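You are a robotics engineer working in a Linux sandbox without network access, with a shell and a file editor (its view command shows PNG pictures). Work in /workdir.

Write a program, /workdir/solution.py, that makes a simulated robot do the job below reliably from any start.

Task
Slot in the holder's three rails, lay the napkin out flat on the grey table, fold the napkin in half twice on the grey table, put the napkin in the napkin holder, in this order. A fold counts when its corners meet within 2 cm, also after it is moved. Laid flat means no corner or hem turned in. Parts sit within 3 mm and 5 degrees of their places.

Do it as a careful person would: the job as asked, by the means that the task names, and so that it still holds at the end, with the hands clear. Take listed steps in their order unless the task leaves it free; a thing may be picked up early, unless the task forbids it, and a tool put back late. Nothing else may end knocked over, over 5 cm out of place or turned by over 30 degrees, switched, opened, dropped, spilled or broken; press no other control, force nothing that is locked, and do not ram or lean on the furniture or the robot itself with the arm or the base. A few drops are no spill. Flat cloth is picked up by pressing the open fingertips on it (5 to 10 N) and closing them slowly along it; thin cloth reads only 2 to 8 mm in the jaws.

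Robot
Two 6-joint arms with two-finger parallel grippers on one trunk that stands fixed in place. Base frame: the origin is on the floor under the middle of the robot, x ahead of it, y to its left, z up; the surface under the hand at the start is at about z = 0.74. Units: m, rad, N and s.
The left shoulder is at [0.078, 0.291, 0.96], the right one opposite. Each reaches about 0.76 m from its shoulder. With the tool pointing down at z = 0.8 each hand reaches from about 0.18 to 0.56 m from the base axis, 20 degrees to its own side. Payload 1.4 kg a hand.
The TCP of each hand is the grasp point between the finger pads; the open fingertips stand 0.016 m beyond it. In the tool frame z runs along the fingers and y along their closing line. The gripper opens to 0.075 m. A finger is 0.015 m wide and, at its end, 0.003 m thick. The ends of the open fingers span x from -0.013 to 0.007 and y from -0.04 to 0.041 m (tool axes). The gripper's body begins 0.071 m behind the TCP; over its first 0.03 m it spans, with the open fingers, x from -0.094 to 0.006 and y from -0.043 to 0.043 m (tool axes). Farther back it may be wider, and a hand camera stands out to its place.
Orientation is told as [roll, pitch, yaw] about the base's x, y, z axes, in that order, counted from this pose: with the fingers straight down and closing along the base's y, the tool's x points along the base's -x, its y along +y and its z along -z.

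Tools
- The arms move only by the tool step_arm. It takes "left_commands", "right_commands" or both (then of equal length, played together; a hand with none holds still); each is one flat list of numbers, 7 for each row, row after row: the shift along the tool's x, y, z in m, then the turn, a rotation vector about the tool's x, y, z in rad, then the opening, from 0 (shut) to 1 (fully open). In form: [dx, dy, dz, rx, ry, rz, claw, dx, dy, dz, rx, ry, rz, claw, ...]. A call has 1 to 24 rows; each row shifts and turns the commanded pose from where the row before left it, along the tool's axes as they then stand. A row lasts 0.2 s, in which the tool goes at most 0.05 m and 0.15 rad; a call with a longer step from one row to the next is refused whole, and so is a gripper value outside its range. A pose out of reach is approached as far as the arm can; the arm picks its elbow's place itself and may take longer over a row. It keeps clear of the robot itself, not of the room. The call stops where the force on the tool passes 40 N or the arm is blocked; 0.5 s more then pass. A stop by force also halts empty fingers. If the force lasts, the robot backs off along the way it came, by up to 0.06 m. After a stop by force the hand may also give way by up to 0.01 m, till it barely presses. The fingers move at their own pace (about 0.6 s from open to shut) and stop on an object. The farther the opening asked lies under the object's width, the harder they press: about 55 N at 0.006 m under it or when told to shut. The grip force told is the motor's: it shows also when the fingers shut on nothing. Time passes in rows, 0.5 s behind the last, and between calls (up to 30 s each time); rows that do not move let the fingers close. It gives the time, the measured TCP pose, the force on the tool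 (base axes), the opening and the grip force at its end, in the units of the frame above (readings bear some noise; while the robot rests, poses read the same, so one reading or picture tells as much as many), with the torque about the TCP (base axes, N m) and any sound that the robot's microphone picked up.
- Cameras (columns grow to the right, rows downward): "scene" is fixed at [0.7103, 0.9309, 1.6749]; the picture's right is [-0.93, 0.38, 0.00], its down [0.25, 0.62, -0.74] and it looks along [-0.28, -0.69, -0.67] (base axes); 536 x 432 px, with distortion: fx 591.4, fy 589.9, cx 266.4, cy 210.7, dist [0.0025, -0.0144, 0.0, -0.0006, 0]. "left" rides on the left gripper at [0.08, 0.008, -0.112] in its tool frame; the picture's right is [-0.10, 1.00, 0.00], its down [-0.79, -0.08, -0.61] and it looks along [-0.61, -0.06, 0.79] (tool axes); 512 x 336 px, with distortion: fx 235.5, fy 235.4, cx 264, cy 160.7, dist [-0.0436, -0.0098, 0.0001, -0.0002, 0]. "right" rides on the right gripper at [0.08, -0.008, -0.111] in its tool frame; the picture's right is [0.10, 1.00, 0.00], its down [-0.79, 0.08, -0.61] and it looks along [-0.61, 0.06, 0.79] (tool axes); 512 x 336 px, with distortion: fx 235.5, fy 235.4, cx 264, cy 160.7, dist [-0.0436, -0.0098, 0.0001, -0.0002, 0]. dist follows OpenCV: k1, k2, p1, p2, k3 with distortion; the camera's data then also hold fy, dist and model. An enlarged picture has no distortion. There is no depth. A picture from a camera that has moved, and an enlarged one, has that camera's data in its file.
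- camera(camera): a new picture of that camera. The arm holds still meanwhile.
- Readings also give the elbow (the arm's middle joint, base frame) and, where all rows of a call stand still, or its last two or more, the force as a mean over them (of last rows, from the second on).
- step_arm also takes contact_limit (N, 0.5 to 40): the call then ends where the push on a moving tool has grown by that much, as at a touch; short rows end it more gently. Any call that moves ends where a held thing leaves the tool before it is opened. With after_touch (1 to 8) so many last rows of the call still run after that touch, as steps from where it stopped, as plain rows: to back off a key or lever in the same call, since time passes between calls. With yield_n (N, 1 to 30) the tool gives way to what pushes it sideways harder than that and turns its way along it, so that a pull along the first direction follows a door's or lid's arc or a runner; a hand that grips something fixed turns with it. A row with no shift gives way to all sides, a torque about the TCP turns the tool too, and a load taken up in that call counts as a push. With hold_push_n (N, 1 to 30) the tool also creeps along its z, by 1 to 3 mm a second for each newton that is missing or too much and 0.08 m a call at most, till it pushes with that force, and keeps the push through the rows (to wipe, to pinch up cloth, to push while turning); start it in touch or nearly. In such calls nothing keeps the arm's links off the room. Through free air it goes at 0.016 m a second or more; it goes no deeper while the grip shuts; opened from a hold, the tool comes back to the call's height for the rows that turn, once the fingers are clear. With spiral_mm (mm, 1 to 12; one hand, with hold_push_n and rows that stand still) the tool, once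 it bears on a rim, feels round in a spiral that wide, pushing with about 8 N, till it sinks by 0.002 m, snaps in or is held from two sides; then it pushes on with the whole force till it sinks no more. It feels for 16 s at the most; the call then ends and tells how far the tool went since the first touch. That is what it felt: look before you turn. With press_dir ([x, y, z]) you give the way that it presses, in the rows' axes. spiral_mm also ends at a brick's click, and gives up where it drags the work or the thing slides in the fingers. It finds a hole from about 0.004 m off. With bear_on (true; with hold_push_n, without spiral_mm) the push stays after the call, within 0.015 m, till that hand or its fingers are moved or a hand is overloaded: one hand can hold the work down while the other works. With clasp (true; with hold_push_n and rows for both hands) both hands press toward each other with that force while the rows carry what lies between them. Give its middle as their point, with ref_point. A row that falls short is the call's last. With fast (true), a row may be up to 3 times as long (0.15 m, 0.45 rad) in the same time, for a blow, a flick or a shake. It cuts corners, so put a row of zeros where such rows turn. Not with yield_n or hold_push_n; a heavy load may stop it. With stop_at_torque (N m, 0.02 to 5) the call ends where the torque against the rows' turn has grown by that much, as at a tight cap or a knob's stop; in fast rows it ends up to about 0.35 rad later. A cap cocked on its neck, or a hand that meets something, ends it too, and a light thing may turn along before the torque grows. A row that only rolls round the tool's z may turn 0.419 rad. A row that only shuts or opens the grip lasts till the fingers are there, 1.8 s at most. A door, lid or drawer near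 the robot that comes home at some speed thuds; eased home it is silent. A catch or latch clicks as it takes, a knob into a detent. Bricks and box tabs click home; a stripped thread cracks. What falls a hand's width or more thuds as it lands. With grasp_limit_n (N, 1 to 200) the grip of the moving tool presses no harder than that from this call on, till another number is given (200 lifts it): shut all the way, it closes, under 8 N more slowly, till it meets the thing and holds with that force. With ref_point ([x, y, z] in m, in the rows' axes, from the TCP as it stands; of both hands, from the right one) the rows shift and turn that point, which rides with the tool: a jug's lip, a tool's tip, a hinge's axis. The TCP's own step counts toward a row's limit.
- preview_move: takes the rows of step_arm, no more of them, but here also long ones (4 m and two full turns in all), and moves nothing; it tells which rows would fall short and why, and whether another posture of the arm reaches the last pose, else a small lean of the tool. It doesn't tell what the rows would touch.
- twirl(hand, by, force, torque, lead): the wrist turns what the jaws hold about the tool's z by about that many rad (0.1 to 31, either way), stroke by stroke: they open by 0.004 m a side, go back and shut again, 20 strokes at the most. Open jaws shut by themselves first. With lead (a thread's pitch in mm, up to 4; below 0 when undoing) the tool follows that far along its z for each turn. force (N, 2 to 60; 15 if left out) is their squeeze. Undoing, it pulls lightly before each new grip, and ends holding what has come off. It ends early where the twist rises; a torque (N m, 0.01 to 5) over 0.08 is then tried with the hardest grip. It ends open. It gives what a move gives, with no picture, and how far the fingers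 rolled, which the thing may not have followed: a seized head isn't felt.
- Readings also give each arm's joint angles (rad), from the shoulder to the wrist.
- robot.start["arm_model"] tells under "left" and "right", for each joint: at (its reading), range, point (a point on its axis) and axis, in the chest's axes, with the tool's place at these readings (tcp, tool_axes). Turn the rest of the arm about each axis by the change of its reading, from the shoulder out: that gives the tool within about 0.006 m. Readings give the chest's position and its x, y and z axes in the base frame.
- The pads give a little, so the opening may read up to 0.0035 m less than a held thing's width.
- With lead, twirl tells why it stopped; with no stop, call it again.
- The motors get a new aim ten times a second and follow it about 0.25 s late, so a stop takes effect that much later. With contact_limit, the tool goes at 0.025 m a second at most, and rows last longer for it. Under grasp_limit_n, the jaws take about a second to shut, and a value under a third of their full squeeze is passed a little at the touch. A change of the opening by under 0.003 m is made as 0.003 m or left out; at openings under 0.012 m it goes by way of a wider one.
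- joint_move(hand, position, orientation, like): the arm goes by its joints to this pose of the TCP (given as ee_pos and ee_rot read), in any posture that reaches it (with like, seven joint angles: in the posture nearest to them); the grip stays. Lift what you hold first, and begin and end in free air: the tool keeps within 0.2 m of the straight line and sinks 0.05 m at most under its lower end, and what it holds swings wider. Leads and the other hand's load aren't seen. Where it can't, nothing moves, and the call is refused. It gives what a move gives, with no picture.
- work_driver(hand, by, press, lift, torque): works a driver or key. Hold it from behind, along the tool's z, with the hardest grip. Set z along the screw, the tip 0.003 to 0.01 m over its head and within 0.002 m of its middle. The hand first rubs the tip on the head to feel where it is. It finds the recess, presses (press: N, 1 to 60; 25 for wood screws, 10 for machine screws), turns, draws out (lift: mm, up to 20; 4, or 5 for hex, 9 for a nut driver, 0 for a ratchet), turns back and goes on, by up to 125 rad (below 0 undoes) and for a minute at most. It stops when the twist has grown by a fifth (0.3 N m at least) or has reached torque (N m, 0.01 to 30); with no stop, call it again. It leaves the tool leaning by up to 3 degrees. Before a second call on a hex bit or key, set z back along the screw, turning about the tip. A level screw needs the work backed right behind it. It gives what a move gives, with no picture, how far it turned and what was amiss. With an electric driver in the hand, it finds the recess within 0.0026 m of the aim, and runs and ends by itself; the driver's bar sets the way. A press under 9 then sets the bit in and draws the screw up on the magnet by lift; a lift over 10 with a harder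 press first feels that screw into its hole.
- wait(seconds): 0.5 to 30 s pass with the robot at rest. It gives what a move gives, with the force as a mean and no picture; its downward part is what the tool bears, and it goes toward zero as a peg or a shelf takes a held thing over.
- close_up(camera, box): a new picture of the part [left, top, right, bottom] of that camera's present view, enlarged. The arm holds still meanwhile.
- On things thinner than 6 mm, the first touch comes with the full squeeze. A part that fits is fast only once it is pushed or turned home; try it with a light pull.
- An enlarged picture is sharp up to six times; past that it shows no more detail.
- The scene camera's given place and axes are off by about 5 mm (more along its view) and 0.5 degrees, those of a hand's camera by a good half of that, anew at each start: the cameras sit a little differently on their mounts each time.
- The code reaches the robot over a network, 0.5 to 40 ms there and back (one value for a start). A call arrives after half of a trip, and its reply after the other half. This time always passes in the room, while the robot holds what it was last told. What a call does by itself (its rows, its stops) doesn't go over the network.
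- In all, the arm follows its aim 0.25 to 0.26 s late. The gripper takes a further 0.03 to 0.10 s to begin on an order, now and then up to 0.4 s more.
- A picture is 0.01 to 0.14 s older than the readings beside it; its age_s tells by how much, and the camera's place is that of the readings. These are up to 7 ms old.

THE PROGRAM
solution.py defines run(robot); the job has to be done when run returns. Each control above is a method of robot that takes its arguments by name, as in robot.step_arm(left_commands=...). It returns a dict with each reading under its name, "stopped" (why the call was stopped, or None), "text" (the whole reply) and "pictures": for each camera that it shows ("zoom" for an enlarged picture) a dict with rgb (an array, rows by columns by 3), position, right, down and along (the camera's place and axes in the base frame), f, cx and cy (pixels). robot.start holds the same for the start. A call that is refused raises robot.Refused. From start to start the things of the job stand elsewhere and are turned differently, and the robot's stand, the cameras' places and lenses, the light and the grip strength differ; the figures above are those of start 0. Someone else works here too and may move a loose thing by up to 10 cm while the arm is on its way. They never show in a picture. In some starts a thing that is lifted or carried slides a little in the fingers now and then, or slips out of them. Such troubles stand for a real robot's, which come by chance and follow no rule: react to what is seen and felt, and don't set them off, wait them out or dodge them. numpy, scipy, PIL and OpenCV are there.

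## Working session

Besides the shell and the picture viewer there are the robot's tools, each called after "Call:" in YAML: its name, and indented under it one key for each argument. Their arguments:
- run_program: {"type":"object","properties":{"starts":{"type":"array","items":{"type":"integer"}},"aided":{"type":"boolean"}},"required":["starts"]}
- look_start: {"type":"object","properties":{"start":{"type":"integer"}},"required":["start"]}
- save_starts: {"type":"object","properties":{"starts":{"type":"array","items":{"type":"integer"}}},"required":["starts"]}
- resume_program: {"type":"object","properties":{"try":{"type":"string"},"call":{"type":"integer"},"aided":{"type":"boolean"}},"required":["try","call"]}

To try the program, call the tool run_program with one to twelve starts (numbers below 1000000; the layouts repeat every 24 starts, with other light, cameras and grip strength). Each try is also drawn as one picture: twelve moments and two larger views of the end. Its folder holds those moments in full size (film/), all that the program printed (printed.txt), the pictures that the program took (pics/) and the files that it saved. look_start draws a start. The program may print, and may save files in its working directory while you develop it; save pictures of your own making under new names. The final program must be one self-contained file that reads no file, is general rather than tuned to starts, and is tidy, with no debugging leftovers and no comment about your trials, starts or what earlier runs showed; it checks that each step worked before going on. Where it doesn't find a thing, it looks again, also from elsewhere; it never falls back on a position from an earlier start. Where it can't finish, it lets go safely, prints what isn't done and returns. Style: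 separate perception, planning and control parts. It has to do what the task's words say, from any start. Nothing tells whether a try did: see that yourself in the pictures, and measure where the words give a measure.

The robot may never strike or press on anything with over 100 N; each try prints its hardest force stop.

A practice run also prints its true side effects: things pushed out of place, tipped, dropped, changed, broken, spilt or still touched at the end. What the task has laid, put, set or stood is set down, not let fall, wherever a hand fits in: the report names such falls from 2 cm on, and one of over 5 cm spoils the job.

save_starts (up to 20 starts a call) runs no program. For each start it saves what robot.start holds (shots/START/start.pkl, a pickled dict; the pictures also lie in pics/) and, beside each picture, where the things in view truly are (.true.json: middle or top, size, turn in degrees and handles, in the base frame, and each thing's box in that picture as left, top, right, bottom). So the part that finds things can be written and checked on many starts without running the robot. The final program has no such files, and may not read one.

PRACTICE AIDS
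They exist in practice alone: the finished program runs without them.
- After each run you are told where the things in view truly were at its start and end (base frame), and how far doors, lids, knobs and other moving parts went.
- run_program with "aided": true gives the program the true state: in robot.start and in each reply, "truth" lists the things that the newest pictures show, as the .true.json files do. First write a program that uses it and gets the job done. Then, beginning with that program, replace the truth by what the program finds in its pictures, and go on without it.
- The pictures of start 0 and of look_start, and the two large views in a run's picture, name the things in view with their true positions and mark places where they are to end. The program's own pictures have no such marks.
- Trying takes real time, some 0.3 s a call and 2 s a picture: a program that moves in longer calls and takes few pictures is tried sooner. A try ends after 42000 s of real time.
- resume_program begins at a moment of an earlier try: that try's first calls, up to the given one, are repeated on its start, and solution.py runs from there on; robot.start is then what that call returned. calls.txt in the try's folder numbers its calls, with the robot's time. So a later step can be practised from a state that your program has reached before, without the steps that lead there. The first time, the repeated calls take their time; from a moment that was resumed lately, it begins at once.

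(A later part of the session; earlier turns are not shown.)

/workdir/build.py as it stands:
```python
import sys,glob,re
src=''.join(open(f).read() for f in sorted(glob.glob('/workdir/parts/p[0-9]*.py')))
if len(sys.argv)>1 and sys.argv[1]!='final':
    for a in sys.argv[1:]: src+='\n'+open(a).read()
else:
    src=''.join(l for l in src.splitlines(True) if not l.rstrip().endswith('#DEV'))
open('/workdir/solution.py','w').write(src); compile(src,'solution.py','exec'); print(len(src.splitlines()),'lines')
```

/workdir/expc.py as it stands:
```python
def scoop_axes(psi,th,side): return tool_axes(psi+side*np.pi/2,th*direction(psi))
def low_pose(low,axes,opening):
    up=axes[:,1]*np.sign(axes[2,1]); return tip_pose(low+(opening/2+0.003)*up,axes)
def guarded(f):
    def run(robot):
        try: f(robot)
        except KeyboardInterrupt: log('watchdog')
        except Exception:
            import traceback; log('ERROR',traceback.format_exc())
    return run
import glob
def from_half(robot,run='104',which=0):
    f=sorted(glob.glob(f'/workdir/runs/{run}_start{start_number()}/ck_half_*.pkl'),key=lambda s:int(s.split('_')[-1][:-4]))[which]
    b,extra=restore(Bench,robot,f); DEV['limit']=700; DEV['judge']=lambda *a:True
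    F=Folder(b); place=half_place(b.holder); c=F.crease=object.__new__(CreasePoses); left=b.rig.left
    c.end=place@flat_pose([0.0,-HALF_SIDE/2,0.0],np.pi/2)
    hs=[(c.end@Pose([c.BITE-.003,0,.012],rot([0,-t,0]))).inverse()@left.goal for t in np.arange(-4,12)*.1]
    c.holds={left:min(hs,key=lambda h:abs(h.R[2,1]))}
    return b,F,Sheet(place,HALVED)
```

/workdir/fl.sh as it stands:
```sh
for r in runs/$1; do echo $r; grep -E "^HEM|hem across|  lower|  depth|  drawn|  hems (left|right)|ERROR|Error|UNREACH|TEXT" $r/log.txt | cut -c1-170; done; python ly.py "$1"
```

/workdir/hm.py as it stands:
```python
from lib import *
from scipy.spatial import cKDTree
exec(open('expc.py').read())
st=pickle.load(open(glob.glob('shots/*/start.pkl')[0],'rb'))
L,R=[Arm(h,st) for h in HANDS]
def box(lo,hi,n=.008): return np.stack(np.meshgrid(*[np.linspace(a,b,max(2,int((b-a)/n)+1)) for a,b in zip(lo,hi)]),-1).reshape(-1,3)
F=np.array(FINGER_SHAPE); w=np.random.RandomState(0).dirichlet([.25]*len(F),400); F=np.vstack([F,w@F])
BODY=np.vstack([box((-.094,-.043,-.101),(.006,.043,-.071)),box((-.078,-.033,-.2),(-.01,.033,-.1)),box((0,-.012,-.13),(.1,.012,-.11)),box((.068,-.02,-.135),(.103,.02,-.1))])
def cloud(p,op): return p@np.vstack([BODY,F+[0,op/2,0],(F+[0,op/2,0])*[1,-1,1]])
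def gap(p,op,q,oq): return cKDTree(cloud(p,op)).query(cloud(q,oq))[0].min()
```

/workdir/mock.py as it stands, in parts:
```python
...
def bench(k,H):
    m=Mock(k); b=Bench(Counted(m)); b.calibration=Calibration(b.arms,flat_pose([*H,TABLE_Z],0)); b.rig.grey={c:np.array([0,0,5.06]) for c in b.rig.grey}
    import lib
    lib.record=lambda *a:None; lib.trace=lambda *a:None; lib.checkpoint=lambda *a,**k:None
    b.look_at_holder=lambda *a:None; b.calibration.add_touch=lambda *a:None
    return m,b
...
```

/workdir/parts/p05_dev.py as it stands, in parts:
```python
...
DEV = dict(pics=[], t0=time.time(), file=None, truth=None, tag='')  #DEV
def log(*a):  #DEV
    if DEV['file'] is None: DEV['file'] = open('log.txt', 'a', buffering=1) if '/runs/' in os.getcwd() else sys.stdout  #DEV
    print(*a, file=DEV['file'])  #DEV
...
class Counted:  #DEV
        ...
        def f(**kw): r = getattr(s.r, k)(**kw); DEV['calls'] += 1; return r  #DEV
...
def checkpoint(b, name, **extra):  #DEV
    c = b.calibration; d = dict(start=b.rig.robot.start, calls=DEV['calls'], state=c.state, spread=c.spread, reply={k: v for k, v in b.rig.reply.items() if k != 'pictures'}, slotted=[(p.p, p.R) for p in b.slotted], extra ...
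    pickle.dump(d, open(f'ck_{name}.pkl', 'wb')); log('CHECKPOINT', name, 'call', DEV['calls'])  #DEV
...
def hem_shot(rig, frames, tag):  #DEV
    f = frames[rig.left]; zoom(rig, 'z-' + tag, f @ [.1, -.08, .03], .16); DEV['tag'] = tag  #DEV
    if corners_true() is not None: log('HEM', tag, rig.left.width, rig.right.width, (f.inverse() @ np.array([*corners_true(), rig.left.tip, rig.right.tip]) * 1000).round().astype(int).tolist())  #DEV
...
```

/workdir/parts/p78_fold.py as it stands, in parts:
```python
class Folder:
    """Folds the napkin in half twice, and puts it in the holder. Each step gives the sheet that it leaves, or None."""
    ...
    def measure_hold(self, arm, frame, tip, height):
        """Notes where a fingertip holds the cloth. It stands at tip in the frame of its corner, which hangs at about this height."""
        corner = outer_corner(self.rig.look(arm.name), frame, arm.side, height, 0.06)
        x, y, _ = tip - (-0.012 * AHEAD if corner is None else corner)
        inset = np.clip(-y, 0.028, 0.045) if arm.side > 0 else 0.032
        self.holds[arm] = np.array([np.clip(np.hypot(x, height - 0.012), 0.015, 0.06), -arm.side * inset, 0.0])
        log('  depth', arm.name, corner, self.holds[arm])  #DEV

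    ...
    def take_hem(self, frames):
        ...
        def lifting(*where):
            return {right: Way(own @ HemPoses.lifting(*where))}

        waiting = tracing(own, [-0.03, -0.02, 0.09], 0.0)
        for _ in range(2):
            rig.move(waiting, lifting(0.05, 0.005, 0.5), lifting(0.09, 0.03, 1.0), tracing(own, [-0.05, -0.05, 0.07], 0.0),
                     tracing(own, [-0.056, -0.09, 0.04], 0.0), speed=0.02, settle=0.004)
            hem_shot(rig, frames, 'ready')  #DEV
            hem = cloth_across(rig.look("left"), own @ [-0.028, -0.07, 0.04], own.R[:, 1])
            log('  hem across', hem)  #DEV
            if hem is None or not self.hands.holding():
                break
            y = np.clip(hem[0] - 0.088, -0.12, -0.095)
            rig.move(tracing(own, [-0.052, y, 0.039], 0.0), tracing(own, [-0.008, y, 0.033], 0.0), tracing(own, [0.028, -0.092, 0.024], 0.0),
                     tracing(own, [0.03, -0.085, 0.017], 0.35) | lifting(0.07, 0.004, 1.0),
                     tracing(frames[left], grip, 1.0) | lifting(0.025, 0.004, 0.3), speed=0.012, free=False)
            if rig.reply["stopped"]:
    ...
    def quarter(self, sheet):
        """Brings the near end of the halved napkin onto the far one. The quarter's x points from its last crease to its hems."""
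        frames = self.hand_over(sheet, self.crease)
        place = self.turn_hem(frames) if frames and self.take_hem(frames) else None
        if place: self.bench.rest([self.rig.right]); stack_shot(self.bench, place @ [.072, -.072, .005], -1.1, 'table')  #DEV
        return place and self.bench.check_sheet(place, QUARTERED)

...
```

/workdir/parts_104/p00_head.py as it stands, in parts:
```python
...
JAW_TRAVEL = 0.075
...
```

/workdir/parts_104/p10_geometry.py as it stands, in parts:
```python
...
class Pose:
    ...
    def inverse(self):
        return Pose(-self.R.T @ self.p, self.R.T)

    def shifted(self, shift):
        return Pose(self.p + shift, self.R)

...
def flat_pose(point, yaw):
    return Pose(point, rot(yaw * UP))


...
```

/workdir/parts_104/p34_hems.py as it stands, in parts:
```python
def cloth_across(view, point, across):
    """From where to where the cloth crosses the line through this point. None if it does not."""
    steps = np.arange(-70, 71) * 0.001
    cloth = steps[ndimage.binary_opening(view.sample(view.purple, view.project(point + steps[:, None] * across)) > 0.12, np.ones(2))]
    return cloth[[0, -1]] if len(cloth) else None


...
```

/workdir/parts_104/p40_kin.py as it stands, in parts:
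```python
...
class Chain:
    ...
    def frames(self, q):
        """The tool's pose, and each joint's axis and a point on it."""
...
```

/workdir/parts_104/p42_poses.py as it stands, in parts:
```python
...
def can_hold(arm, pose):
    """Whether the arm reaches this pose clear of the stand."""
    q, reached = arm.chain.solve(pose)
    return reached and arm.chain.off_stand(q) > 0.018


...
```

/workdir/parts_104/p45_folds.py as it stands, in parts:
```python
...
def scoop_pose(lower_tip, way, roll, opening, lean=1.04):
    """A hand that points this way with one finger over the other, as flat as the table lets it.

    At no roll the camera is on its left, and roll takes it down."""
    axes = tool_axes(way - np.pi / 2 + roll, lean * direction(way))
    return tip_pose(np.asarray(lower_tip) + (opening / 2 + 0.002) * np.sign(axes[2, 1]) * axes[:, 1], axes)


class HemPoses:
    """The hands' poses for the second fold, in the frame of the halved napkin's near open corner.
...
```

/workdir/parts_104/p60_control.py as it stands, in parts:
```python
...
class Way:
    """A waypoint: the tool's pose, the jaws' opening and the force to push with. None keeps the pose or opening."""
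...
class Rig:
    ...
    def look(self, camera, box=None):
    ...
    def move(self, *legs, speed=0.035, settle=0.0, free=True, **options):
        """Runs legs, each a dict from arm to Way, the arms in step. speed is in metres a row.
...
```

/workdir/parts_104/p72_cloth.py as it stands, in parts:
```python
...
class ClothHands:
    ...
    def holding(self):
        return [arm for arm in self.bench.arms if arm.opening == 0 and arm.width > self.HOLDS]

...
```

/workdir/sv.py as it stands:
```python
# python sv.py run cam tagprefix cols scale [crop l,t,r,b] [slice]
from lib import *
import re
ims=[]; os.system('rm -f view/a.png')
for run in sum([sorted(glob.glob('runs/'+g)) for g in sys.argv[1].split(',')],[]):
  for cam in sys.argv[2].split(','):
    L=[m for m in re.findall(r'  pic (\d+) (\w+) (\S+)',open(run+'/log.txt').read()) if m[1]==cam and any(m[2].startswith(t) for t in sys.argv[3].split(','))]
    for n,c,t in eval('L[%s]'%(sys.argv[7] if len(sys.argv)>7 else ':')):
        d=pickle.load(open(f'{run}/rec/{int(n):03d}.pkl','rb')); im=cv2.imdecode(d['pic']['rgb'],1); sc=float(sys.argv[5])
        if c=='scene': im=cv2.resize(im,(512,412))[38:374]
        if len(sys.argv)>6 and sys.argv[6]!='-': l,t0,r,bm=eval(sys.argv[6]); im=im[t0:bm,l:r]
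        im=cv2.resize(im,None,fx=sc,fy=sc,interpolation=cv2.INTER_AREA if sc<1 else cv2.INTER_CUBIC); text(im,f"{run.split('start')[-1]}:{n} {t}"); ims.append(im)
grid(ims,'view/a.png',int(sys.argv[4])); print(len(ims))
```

View /workdir/view/a.png

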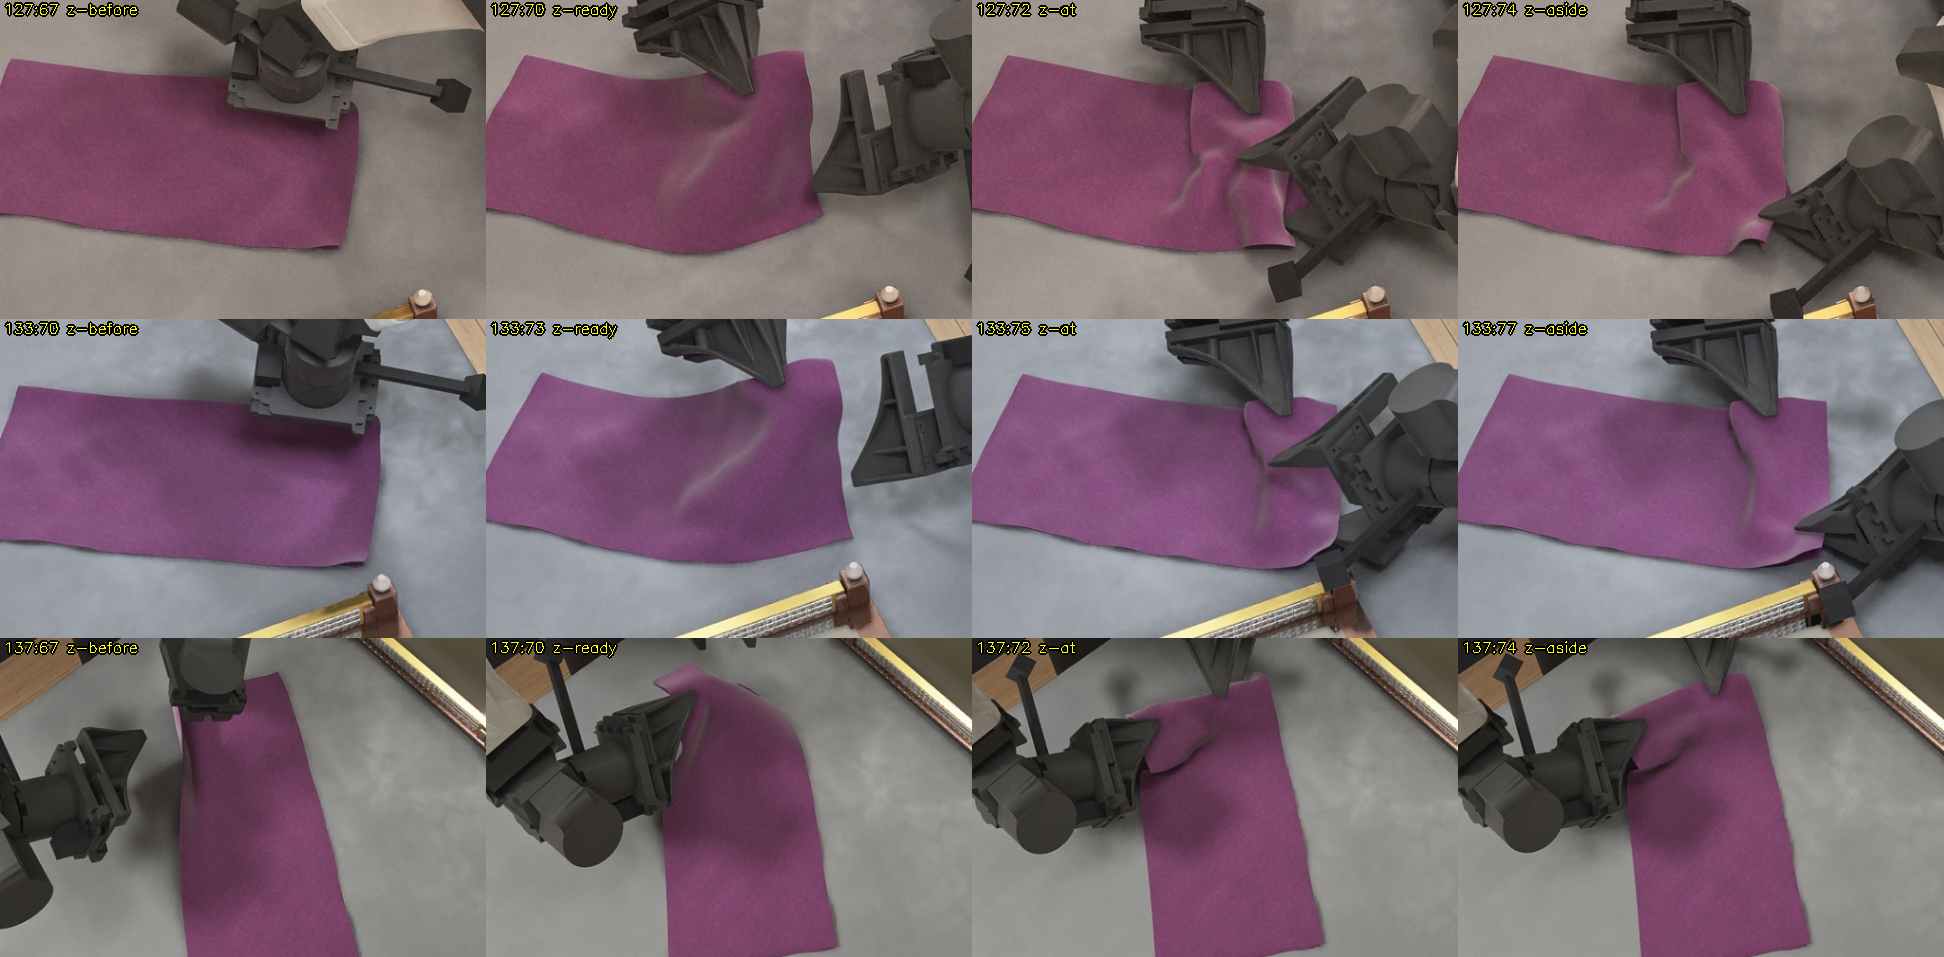

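```bash
cd /workdir && cat > exp.py <<'E'
def take_hem(self, frames):
    rig, (left, right), grip = self.rig, self.bench.arms, HemPoses.GRIP
    own = frames[right]; mine=frames[left]
    def lifting(*where): return {right: Way(own @ HemPoses.lifting(*where))}
    def tracing(frame, tip, part, opening=JAW_TRAVEL): return {left: Way(frame @ HemPoses.tracing(tip, part, opening), opening)}
    def shots(tag): hem_shot(rig, frames, tag); rig.look('left'); rig.look('right')
    log('left frame', own.inverse()@frames[left].p)
    rig.move(tracing(own, [-0.03, -0.02, 0.09], 0.0), lifting(0.05, 0.005, 0.5), lifting(0.09, 0.03, 1.0), tracing(own, [-0.05, -0.05, 0.07], 0.0),
             tracing(own, [-0.056, -0.09, 0.04], 0.0), speed=0.02, settle=0.004)
    shots('p0')
    hem = cloth_across(rig.look("left"), own @ [-0.028, -0.07, 0.04], own.R[:, 1]); log('  hem across', hem)
    y = np.clip(hem[0] - 0.088, -0.12, -0.095)
    rig.move(tracing(own, [-0.052, y, 0.039], 0.0), tracing(own, [-0.008, y, 0.033], 0.0), tracing(own, [0.028, y+.005, 0.026], 0.0), speed=.012, free=False)
    shots('p1')
    rig.move(tracing(mine,[.04,-.065,.04],.4)|lifting(.095,.022,1.0), speed=.012, free=False)
    shots('p2')
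    rig.move(tracing(mine,[.03,-.048,.045],.85)|lifting(.07,.004,.7), speed=.012, free=False)
    shots('p3')
    rig.move(tracing(mine,grip+[0,0,.006],1.0)|lifting(.03,.004,.3), speed=.012, free=False)
    shots('p4'); DEV['tag']='at'
    self.measure_hold(left, frames[left], grip, 0.032)
    rig.move(tracing(frames[left], grip + [0,0,.009], 1.0, 0.0), {left: Way()}, speed=0.009, free=False)
    shots('p5')
    return len(self.hands.holding()) == 2
Folder.take_hem=take_hem
@guarded
def run(robot):
    b,F,s=from_half(robot)
    s=F.quarter(s); checkpoint(b,'quarter',frame=s and (s.frame.p,s.frame.R))
E
sed -i "s/hem = cloth_across(rig.look/DEV['tag']='x'; hem = cloth_across(rig.look/" exp.py; python build.py expc.py exp.py
```

```text
2920 lines
```

Call:
resume_program:
  try: "104_start127"
  call: 259
  aided: true

```text
start 127: the program ran to its end; ended at 437 s after 70 calls; force stops 0; side effects: none; picture: runs/106_start127/film.png
truly, at the start (base frame, m): rhinestone rail middle [0.203, 0.166, 0.752], turned -91.0 degrees; rhinestone rail middle [0.236, 0.188, 0.752], turned -92.0 degrees; rhinestone rail middle [0.274, 0.16, 0.752], turned -93.0 degrees; napkin middle [0.356, -0.144, 0.757], its own corners [[0.411, -0.12, 0.741], [0.461, -0.184, 0.754], [0.333, -0.252, 0.746], [0.279, -0.039, 0.741]], 34% lying open; grey table top [0.495, -0.07, 0.74], turned -90.0 degrees; napkin holder top [0.44, 0.205, 0.748], turned -90.0 degrees; napkin holder middle [0.44, 0.205, 0.766], turned -90.0 degrees; little drawer middle [0.399, 0.415, 0.755], turned -90.0 degrees; little drawer middle [0.244, 0.455, 0.755], turned -90.0 degrees; chest top middle [0.405, 0.558, 0.755], turned -90.0 degrees; little drawer middle [0.244, 0.58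, 0.755], turned -90.0 degrees
truly, at the end (base frame, m): rhinestone rail middle [0.439, 0.091, 0.76], turned 0.0 degrees; rhinestone rail middle [0.438, 0.321, 0.76], turned 0.0 degrees; rhinestone rail middle [0.554, 0.205, 0.76], turned -90.0 degrees; napkin middle [0.502, -0.183, 0.75], its own corners [[0.458, -0.082, 0.741], [0.445, -0.089, 0.741], [0.401, -0.141, 0.741], [0.475, -0.151, 0.742]], 26% lying open; grey table top [0.495, -0.07, 0.74], turned -90.0 degrees; napkin holder top [0.439, 0.206, 0.748], turned -90.0 degrees; little drawer middle [0.244, 0.455, 0.755], turned -90.0 degrees; little drawer middle [0.399, 0.415, 0.755], turned -90.0 degrees; red tape gun middle [0.349, -0.576, 0.769], turned 10.0 degrees; little drawer middle [0.244, 0.58, 0.755], turned -90.0 degrees; chest top middle [0.405, 0.558, 0.755], turned -90.0 degrees; napkin holder middle [0.439, 0.206, 0.766], turned -90.0 degrees; chest leaflet middle [0.644, 0.58, 0.873], turned -90.0 degrees; brown carton left bottom flap middle [0.258, -0.765, 0.748], turned to 0.0 degrees (shut 90.0, open 0.0); brown carton left wall middle [0.345, -0.765, 0.748], turned to 2.0 degrees (shut 90.0, open 0.0); brown carton left top flap middle [0.432, -0.765, 0.748], turned to 0.0 degrees (shut 90.0, open 0.0)
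truly, parts that move: brown carton left wall turns from 90 (shut) to 0 (open) degrees: 2 at the start, 2 to 2 on the way, 2 at the end; brown carton left top flap turns from 90 (shut) to 0 (open) degrees: 0 at the start, 0 to 0 on the way, 0 at the end; brown carton left bottom flap turns from 90 (shut) to 0 (open) degrees: 0 at the start, 0 to 0 on the way, 0 at the end
```

```bash
cd /workdir; sh fl.sh '106*'; grep -E "left frame|GAPS" runs/106*/log.txt; python sv.py '106*' scene,left,right z-p,p 6 0.62
```

```text
runs/106_start127
HEM before 0.0018 0.0408 [[-17, -15, 7], [314, 8, 2], [320, 1, 1], [-14, -13, 1], [12, -144, 33], [80, -189, 67]]
  depth right [-0.0215 -0.0134  0.    ] [0.0559 0.032  0.    ]
HEM p0 0.0728 0.0018 [[-1, -44, 1], [317, -2, 1], [321, -10, 1], [-1, -42, 1], [-20, -61, 58], [56, -104, 90]]
  hem across [-0.004  0.07 ]
HEM p1 0.0728 0.0018 [[10, -56, 2], [317, -2, 1], [321, -10, 1], [8, -55, 1], [66, -63, 50], [56, -104, 90]]
HEM p2 0.0728 0.0018 [[-2, -43, 15], [307, 0, 1], [311, -7, 1], [-7, -61, 1], [62, -50, 67], [52, -117, 92]]
HEM p3 0.0728 0.0018 [[8, -30, 36], [305, 0, 1], [309, -7, 1], [-9, -61, 1], [50, -50, 78], [50, -134, 70]]
HEM p4 0.0728 0.0018 [[2, -14, 8], [305, 0, 1], [309, -7, 1], [-11, -56, 1], [32, -53, 45], [47, -136, 29]]
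  depth left [0.0019 0.0029 0.    ] [ 0.0245 -0.045   0.    ]
HEM p5 0.0018 0.0018 [[4, -37, 6], [305, 0, 1], [309, -7, 1], [-13, -53, 1], [16, -45, 20], [47, -136, 29]]
HEM leg0.0 0.0018 0.0018 [[-142, -25, 325], [-87, -45, 28], [-70, -124, 8], [-134, -141, 182], [-110, -44, 336], [-105, -125, 302]]
HEM leg0.08 0.0018 0.0018 [[98, -29, 109], [67, -64, 1], [42, -128, 1], [106, -122, 2], [121, -44, 126], [143, -126, 104]]
  lower {'left': array([ 70., -58.]), 'right': array([ 50., -24.])}
HEM leg0.045 0.0018 0.0018 [[51, -29, 43], [-2, -22, 1], [-28, -88, 1], [48, -71, 2], [64, -44, 67], [83, -125, 59]]
  lower {'left': array([ -2., -16.]), 'right': None}
HEM leg0.0 0.0018 0.0018 [[21, -1, 2], [-1, -5, 1], [-28, -68, 1], [45, -57, 2], [13, -44, 11], [30, -124, 12]]
HEM land 0.0018 0.0018 [[19, -3, 2], [-1, -5, 1], [-28, -68, 1], [45, -57, 2], [13, -45, 12], [33, -125, 13]]
HEM left 0.0412 0.039 [[9, 6, 1], [-1, -5, 1], [-28, -68, 1], [46, -55, 2], [-14, 29, 87], [33, -211, 88]]
106_start127 
left frame [-0.0182  0.0005  0.    ]
GAPS4 xy gaps [15. 68. 69. 71. 75. 82.]
18
```

View /workdir/view/a.png

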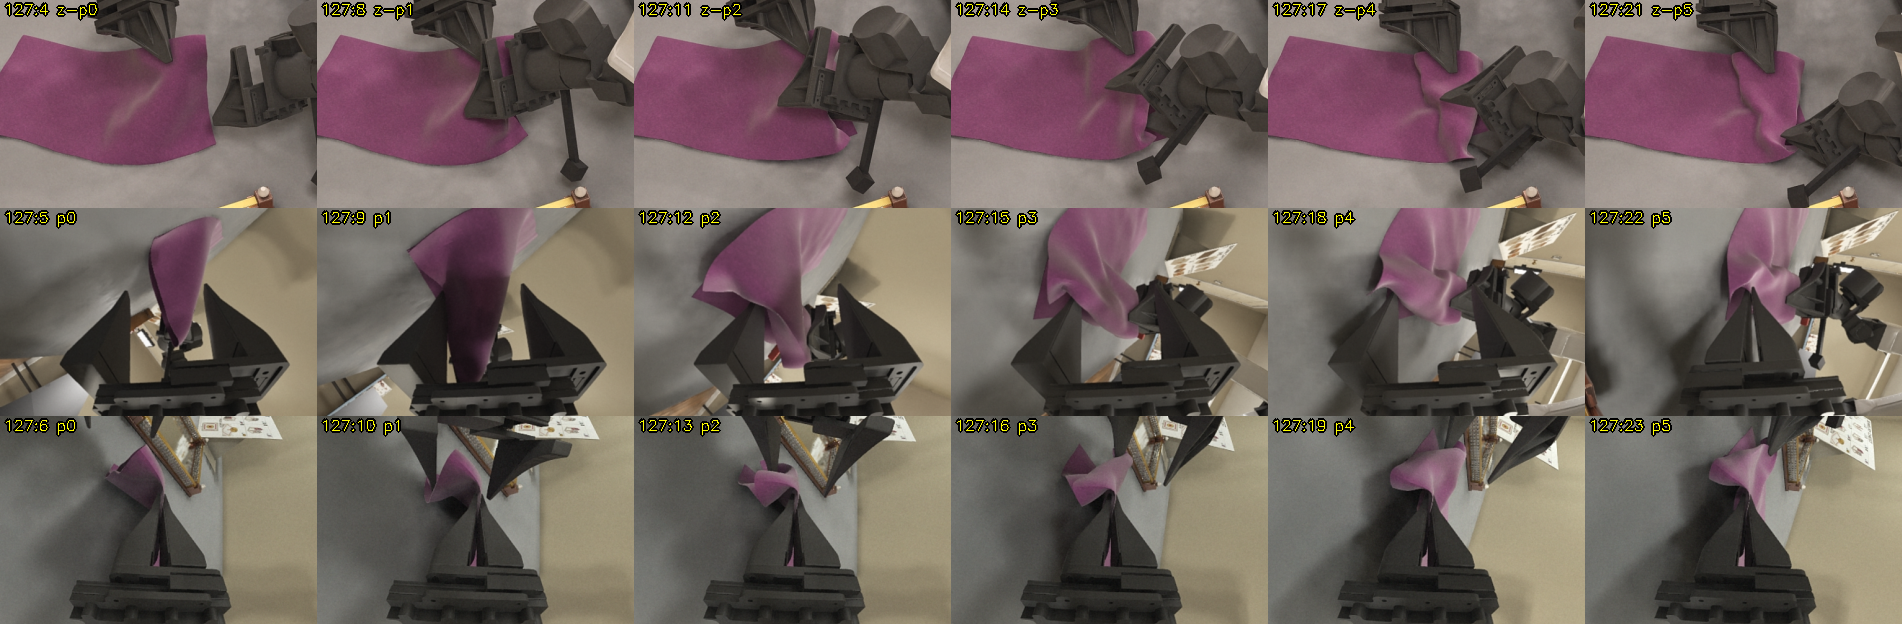

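```bash
cd /workdir && python sv.py '106*' left,right p0,p1,p2 3 2.2 130,0,400,230
```

```text
6
```

View /workdir/view/a.png

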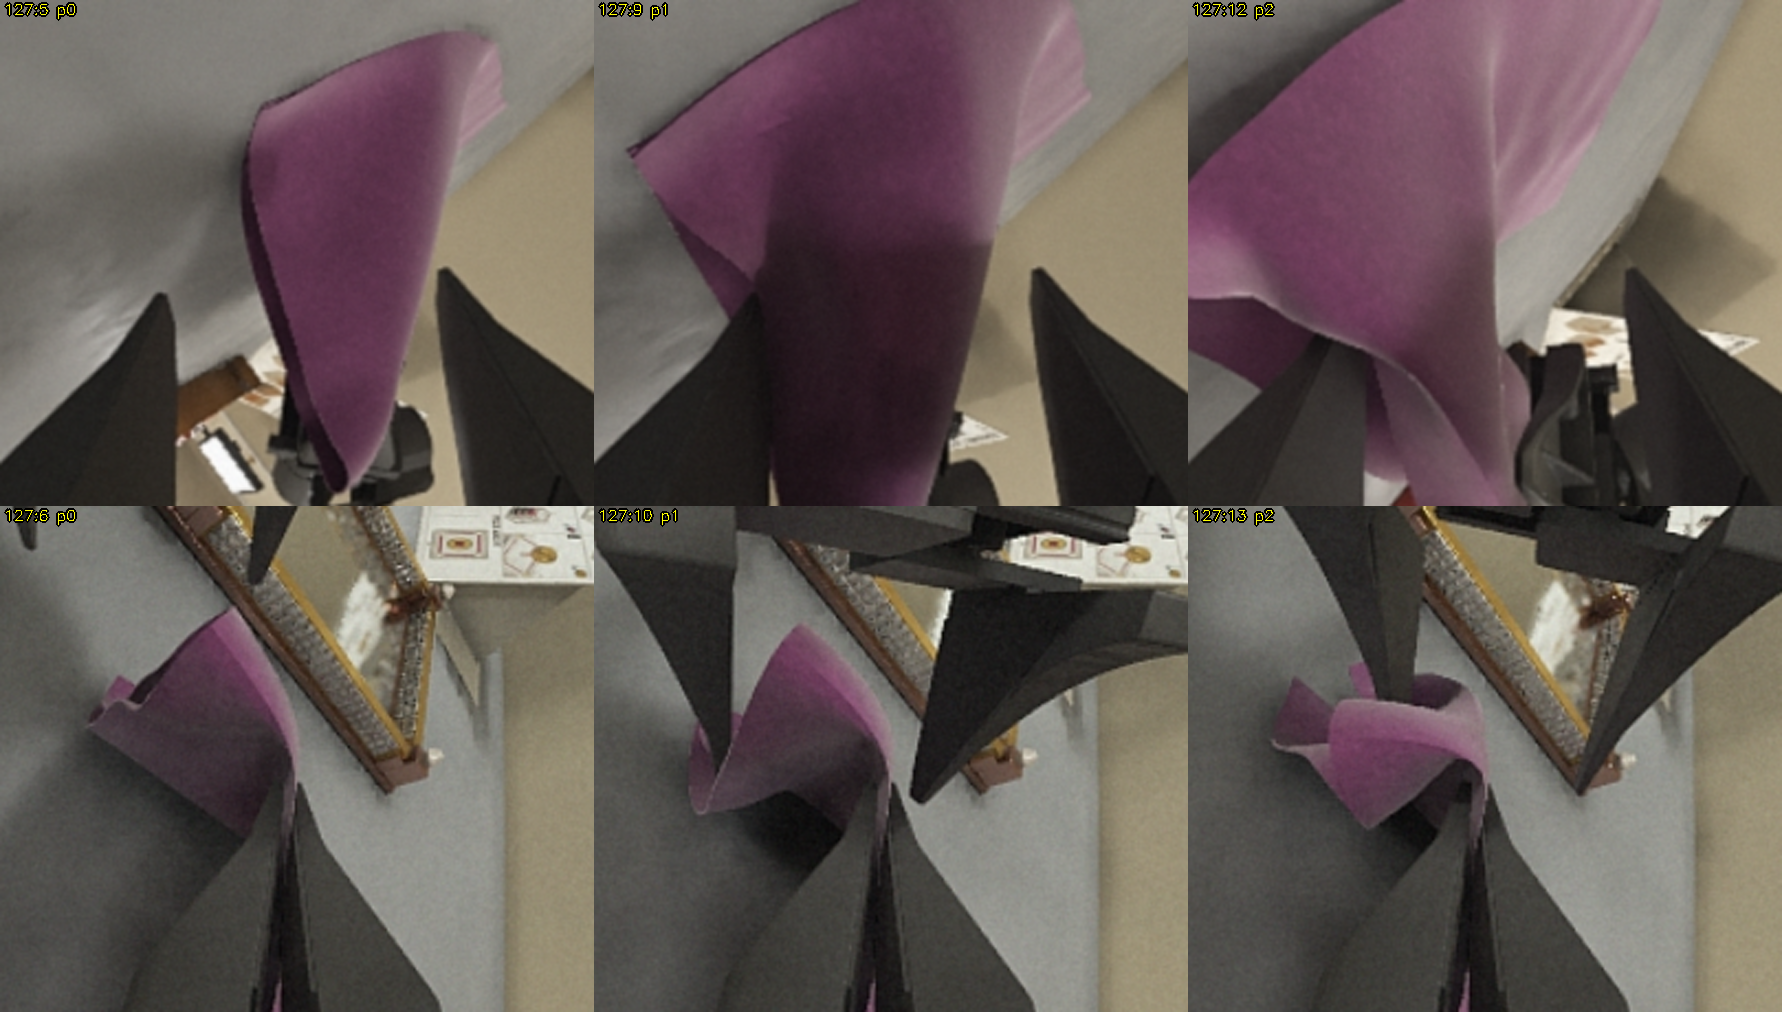

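```bash
cd /workdir; cat > t71.py <<'E'
from hm import *
frames=[flat_pose([.39,y,.74],-.55) for y in (.02,-.065)]
FF=F[::3]; BB=BODY[::3]
def cl(p,op): return p@np.vstack([BB,FF+[0,op/2,0],(FF+[0,op/2,0])*[1,-1,1]])
for way in (-.3,-.5,-.7):
  for roll in (0,.3):
    print('left',way,roll,[[int(can_hold(L,f@scoop_pose([x-.012,-.125,.012],way,roll,.075))) for x in (-.06,-.02,.03)] for f in frames])
for hx in (.045,.06):
 for h in (.04,.05):
  for rw,rr,rl in ((.15,-.3,1.2),(.3,-.3,1.2),(.3,-.5,1.2),(.4,-.7,1.2),(.15,-.7,1.2),(.3,-.5,1.35)):
      Rp=scoop_pose([hx,-.135,h],np.pi/2+rw,rr,0,rl); okR=all(can_hold(R,f@Rp.shifted([-.012,0,0])) for f in frames); K=cKDTree(cl(Rp,0)); row=[]
      for way in (-.3,-.5,-.7):
        for roll in (0,.3):
          row.append('/'.join('%2.0f'%(1000*min(K.query(cl(scoop_pose([x,y,.012],way,roll,.075),.075))[0].min() for x in (-.06,-.03,0,.03))) for y in (-.135,-.115)))
      print(hx,h,rw,rr,rl,okR,'z%.0f'%(cl(Rp,0)[:,2].min()*1000),'  '.join(row))
E
timeout 500 python t71.py
```

```text
left -0.3 0 [[0, 0, 1], [0, 0, 1]]
left -0.3 0.3 [[0, 0, 1], [0, 0, 1]]
left -0.5 0 [[0, 0, 1], [0, 0, 1]]
left -0.5 0.3 [[0, 1, 1], [0, 1, 1]]
left -0.7 0 [[0, 1, 1], [0, 1, 1]]
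left -0.7 0.3 [[0, 1, 1], [0, 1, 1]]
0.045 0.04 0.15 -0.3 1.2 True z10 23/34  31/33  19/30  28/36  16/27  23/35
0.045 0.04 0.3 -0.3 1.2 True z10 24/35  31/33  20/31  28/36  18/27  23/35
0.045 0.04 0.3 -0.5 1.2 True z-3 23/33  32/34  20/30  26/37  16/26  21/34
0.045 0.04 0.4 -0.7 1.2 True z-12 22/32  31/36  17/29  25/38  12/25  19/33
0.045 0.04 0.15 -0.7 1.2 True z-12 22/32  31/36  18/28  25/38  16/26  20/33
0.045 0.04 0.3 -0.5 1.35 True z-19 26/36  32/35  25/32  28/38  22/29  23/35
0.045 0.05 0.15 -0.3 1.2 True z20 15/26  25/39  12/22  20/34   9/18  15/28
0.045 0.05 0.3 -0.3 1.2 True z20 16/27  26/39  13/23  20/34  11/19  15/28
0.045 0.05 0.3 -0.5 1.2 True z7 15/26  25/40  14/22  19/34  10/18  13/27
0.045 0.05 0.4 -0.7 1.2 True z-2 14/25  24/39  10/22  18/33   7/18  11/26
0.045 0.05 0.15 -0.7 1.2 True z-2 14/25  24/38  13/21  18/32  10/18  12/26
0.045 0.05 0.3 -0.5 1.35 True z-9 17/28  26/40  15/24  21/34  15/21  15/28
0.06 0.04 0.15 -0.3 1.2 True z10 24/35  35/44  20/31  28/42  16/27  23/35
0.06 0.04 0.3 -0.3 1.2 True z10 23/35  35/45  19/31  29/43  16/27  24/36
0.06 0.04 0.3 -0.5 1.2 True z-3 21/33  34/46  17/29  29/41  14/26  23/35
0.06 0.04 0.4 -0.7 1.2 True z-12 19/32  32/47  16/28  28/41  12/25  22/34
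0.06 0.04 0.15 -0.7 1.2 True z-12 20/32  33/46  16/28  28/40  13/25  22/34
0.06 0.04 0.3 -0.5 1.35 True z-19 26/36  35/46  22/32  30/42  19/28  25/35
0.06 0.05 0.15 -0.3 1.2 True z20 17/27  28/41  12/23  22/35   8/19  15/28
0.06 0.05 0.3 -0.3 1.2 True z20 16/27  28/41  11/23  22/36   7/19  16/29
0.06 0.05 0.3 -0.5 1.2 True z7 14/26  27/40   9/21  22/35   5/17  16/28
0.06 0.05 0.4 -0.7 1.2 True z-2 12/24  26/40   8/19  21/35   4/16  16/27
0.06 0.05 0.15 -0.7 1.2 True z-2 13/24  26/39   8/20  21/34   4/16  16/26
0.06 0.05 0.3 -0.5 1.35 True z-9 18/28  28/42  14/23  22/36  10/19  18/28
```

```bash
cd /workdir && cat > exp.py <<'E'
def take_hem(self, frames):
    rig, (left, right), grip = self.rig, self.bench.arms, HemPoses.GRIP
    own = frames[right]; mine=frames[left]
    def lifting(h,along,room): return {right: Way(own @ scoop_pose(HemPoses.HOLD+[0,along,h],np.pi/2+.15,-.3*room,0,1.04+.16*room))}
    def tracing(tip, roll, opening=JAW_TRAVEL): return {left: Way(mine @ scoop_pose(tip,-.5-.15*roll,roll,opening), opening)}
    def shots(tag): hem_shot(rig, frames, tag); rig.look('left'); rig.look('right')
    log('left frame', own.inverse()@frames[left].p)
    rig.move(tracing([-.025,-.05,.06],.3)|lifting(.045,.004,1), tracing([-.022,-.118,.03],.4), tracing([-.02,-.122,.014],.4), speed=.02, settle=.003)
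    shots('p0')
    rig.move(tracing([.024,-.122,.012],.35), speed=.012, free=False)
    shots('p1')
    rig.move(tracing([.024,-.085,.013],.2), speed=.012, free=False)
    shots('p2')
    rig.move(tracing(grip+[.004,0,.003],0)|lifting(.03,.004,.6), speed=.012, free=False)
    shots('p4'); DEV['tag']='at'
    self.measure_hold(left, frames[left], grip+[.004,0,0], 0.029)
    rig.move(tracing(grip + [.004,0,.006], 0.0, 0.0), {left: Way()}, speed=0.009, free=False)
    shots('p5')
    return len(self.hands.holding()) == 2
Folder.take_hem=take_hem
@guarded
def run(robot):
    b,F,s=from_half(robot)
    s=F.quarter(s); checkpoint(b,'quarter',frame=s and (s.frame.p,s.frame.R))
E
python build.py expc.py exp.py
```

```text
2915 lines
```

Call:
resume_program:
  try: "104_start127"
  call: 259
  aided: true

```text
start 127: the program ran to its end; ended at 432 s after 66 calls; force stops 0; side effects: none; picture: runs/107_start127/film.png
truly, at the start (base frame, m): rhinestone rail middle [0.203, 0.166, 0.752], turned -91.0 degrees; rhinestone rail middle [0.236, 0.188, 0.752], turned -92.0 degrees; rhinestone rail middle [0.274, 0.16, 0.752], turned -93.0 degrees; napkin middle [0.356, -0.144, 0.757], its own corners [[0.411, -0.12, 0.741], [0.461, -0.184, 0.754], [0.333, -0.252, 0.746], [0.279, -0.039, 0.741]], 34% lying open; grey table top [0.495, -0.07, 0.74], turned -90.0 degrees; napkin holder top [0.44, 0.205, 0.748], turned -90.0 degrees; napkin holder middle [0.44, 0.205, 0.766], turned -90.0 degrees; little drawer middle [0.399, 0.415, 0.755], turned -90.0 degrees; little drawer middle [0.244, 0.455, 0.755], turned -90.0 degrees; chest top middle [0.405, 0.558, 0.755], turned -90.0 degrees; little drawer middle [0.244, 0.58, 0.755], turned -90.0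 degrees
truly, at the end (base frame, m): rhinestone rail middle [0.439, 0.091, 0.76], turned 0.0 degrees; rhinestone rail middle [0.438, 0.321, 0.76], turned 0.0 degrees; rhinestone rail middle [0.554, 0.205, 0.76], turned -90.0 degrees; napkin middle [0.482, -0.137, 0.744], its own corners [[0.411, -0.008, 0.743], [0.428, -0.1, 0.741], [0.415, -0.108, 0.741], [0.415, -0.008, 0.741]], 34% lying open; grey table top [0.495, -0.07, 0.74], turned -90.0 degrees; napkin holder top [0.439, 0.206, 0.748], turned -90.0 degrees; little drawer middle [0.244, 0.455, 0.755], turned -90.0 degrees; little drawer middle [0.399, 0.415, 0.755], turned -90.0 degrees; red tape gun middle [0.349, -0.576, 0.769], turned 10.0 degrees; little drawer middle [0.244, 0.58, 0.755], turned -90.0 degrees; chest top middle [0.405, 0.558, 0.755], turned -90.0 degrees; napkin holder middle [0.439, 0.206, 0.766], turned -90.0 degrees; chest leaflet middle [0.644, 0.58, 0.873], turned -90.0 degrees; brown carton left bottom flap middle [0.258, -0.765, 0.748], turned to 0.0 degrees (shut 90.0, open 0.0); brown carton left wall middle [0.345, -0.765, 0.748], turned to 2.0 degrees (shut 90.0, open 0.0); brown carton left top flap middle [0.432, -0.765, 0.748], turned to 0.0 degrees (shut 90.0, open 0.0)
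truly, parts that move: brown carton left wall turns from 90 (shut) to 0 (open) degrees: 2 at the start, 2 to 2 on the way, 2 at the end; brown carton left top flap turns from 90 (shut) to 0 (open) degrees: 0 at the start, 0 to 0 on the way, 0 at the end; brown carton left bottom flap turns from 90 (shut) to 0 (open) degrees: 0 at the start, 0 to 0 on the way, 0 at the end
```

```bash
cd /workdir; sh fl.sh '107*'; grep -E "left frame|GAPS" runs/107*/log.txt; python sv.py '107*' scene,left,right z-p,p 5 0.74
```

```text
runs/107_start127
HEM before 0.0018 0.0408 [[-17, -15, 7], [314, 8, 2], [320, 1, 1], [-15, -13, 1], [12, -144, 33], [81, -189, 68]]
  depth right [-0.0223 -0.0152  0.    ] [0.0566 0.032  0.    ]
HEM p0 0.0728 0.0018 [[-1, -14, 4], [330, 4, 1], [335, -4, 1], [2, -11, 1], [3, -120, 46], [54, -133, 48]]
HEM p1 0.0728 0.0018 [[-1, -14, 5], [330, 4, 1], [335, -4, 1], [2, -11, 1], [49, -120, 46], [53, -133, 48]]
HEM p2 0.0728 0.0018 [[0, -13, 5], [330, 4, 1], [335, -4, 1], [2, -11, 1], [44, -86, 43], [53, -133, 48]]
HEM p4 0.0728 0.0018 [[10, -4, 24], [330, 4, 1], [335, -4, 1], [7, -3, 8], [36, -53, 43], [56, -131, 33]]
  depth left [0.0009 0.0122 0.    ] [ 0.0255 -0.045   0.    ]
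HEM p5 0.002 0.0018 [[12, -3, 31], [330, 4, 1], [335, -4, 1], [9, -6, 14], [19, -42, 14], [56, -131, 33]]
HEM leg0.0 0.002 0.0018 [[-116, -2, 352], [-58, -46, 24], [-69, -57, 20], [-128, -11, 341], [-108, -46, 334], [-105, -126, 302]]
HEM leg0.08 0.002 0.0018 [[116, -6, 142], [62, -77, 1], [53, -88, 1], [107, -10, 128], [122, -45, 121], [144, -125, 102]]
  lower {'left': None, 'right': None}
HEM leg0.045 0.002 0.0018 [[60, -3, 78], [62, -77, 1], [52, -87, 1], [58, -8, 64], [70, -42, 63], [97, -126, 59]]
  lower {'left': None, 'right': None}
HEM leg0.0 0.002 0.0018 [[10, -3, 27], [53, -77, 1], [43, -89, 1], [10, -5, 13], [19, -42, 12], [49, -126, 12]]
HEM land 0.002 0.0018 [[10, -4, 26], [54, -78, 1], [43, -90, 1], [9, -8, 10], [19, -44, 13], [49, -126, 12]]
HEM left 0.0388 0.0416 [[10, 5, 3], [54, -78, 1], [43, -90, 1], [14, 6, 1], [-6, 28, 90], [49, -210, 89]]
107_start127 
left frame [-0.0183  0.0003  0.    ]
GAPS4 xy gaps [  4.  15.  93.  94. 100. 100.]
15
```

View /workdir/view/a.png

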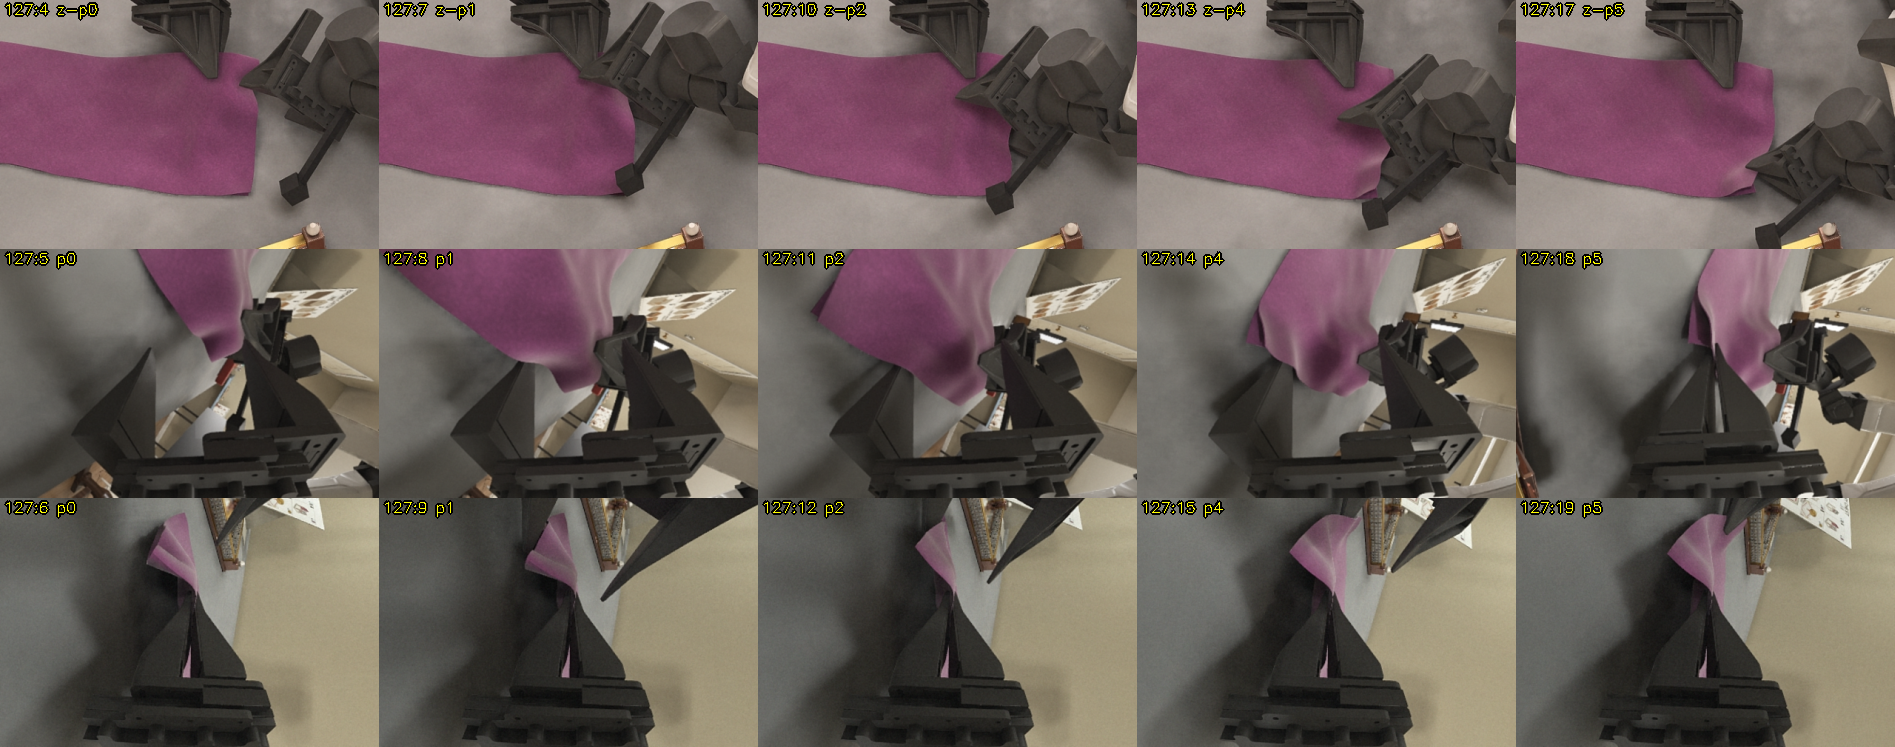

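```bash
cd /workdir && python sv.py '107*,104_start120,104_start140,104_start136' scene z-leg,z-left 5 0.74 - -5:; for s in 126 133 136 137; do grep -E "^HEM (leg0.0|leg0.08) |  lower" runs/104_start$s/log.txt | cut -c1-130 | (if [ $s = 126 ]; then head -3; else tail -5 | head -3; fi); done
```

```text
20
HEM leg0.0 0.0021 0.0018 [[-122, -19, 306], [-110, -45, 36], [-86, -53, 27], [-127, -12, 351], [-111, -47, 333], [-109, -126, 315]
HEM leg0.08 0.0021 0.0018 [[107, -13, 106], [55, -45, 1], [52, -57, 1], [99, -6, 135], [119, -43, 123], [134, -122, 118]]
  lower {'left': array([ 61., -53.]), 'right': None}
HEM leg0.0 0.0022 0.002 [[-80, -21, 29], [-116, -13, 356], [-114, -4, 334], [-78, -26, 38], [-109, -46, 339], [-106, -125, 313]]
HEM leg0.08 0.0022 0.002 [[43, -40, 4], [106, -8, 141], [113, 1, 120], [40, -43, 1], [118, -42, 121], [137, -125, 112]]
  lower {'left': array([ 49., -46.]), 'right': None}
HEM leg0.0 0.002 0.0017 [[-113, 3, 366], [-119, 7, 40], [-134, 1, 28], [-125, -13, 347], [-110, -46, 336], [-110, -125, 316]]
HEM leg0.08 0.002 0.0017 [[107, 6, 153], [24, 11, 5], [2, 7, 3], [104, -12, 133], [120, -44, 126], [134, -125, 115]]
  lower {'left': array([5., 3.]), 'right': None}
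HEM leg0.0 0.0019 0.0019 [[-125, 5, 362], [-124, 4, 354], [-123, -13, 20], [-117, -5, 31], [-107, -33, 318], [-109, -126, 313]]
HEM leg0.08 0.0019 0.0019 [[102, 9, 150], [106, 7, 144], [3, -21, 3], [20, -12, 1], [130, -33, 110], [132, -125, 111]]
  lower {'left': array([ 12., -27.]), 'right': array([ 34., -21.])}
```

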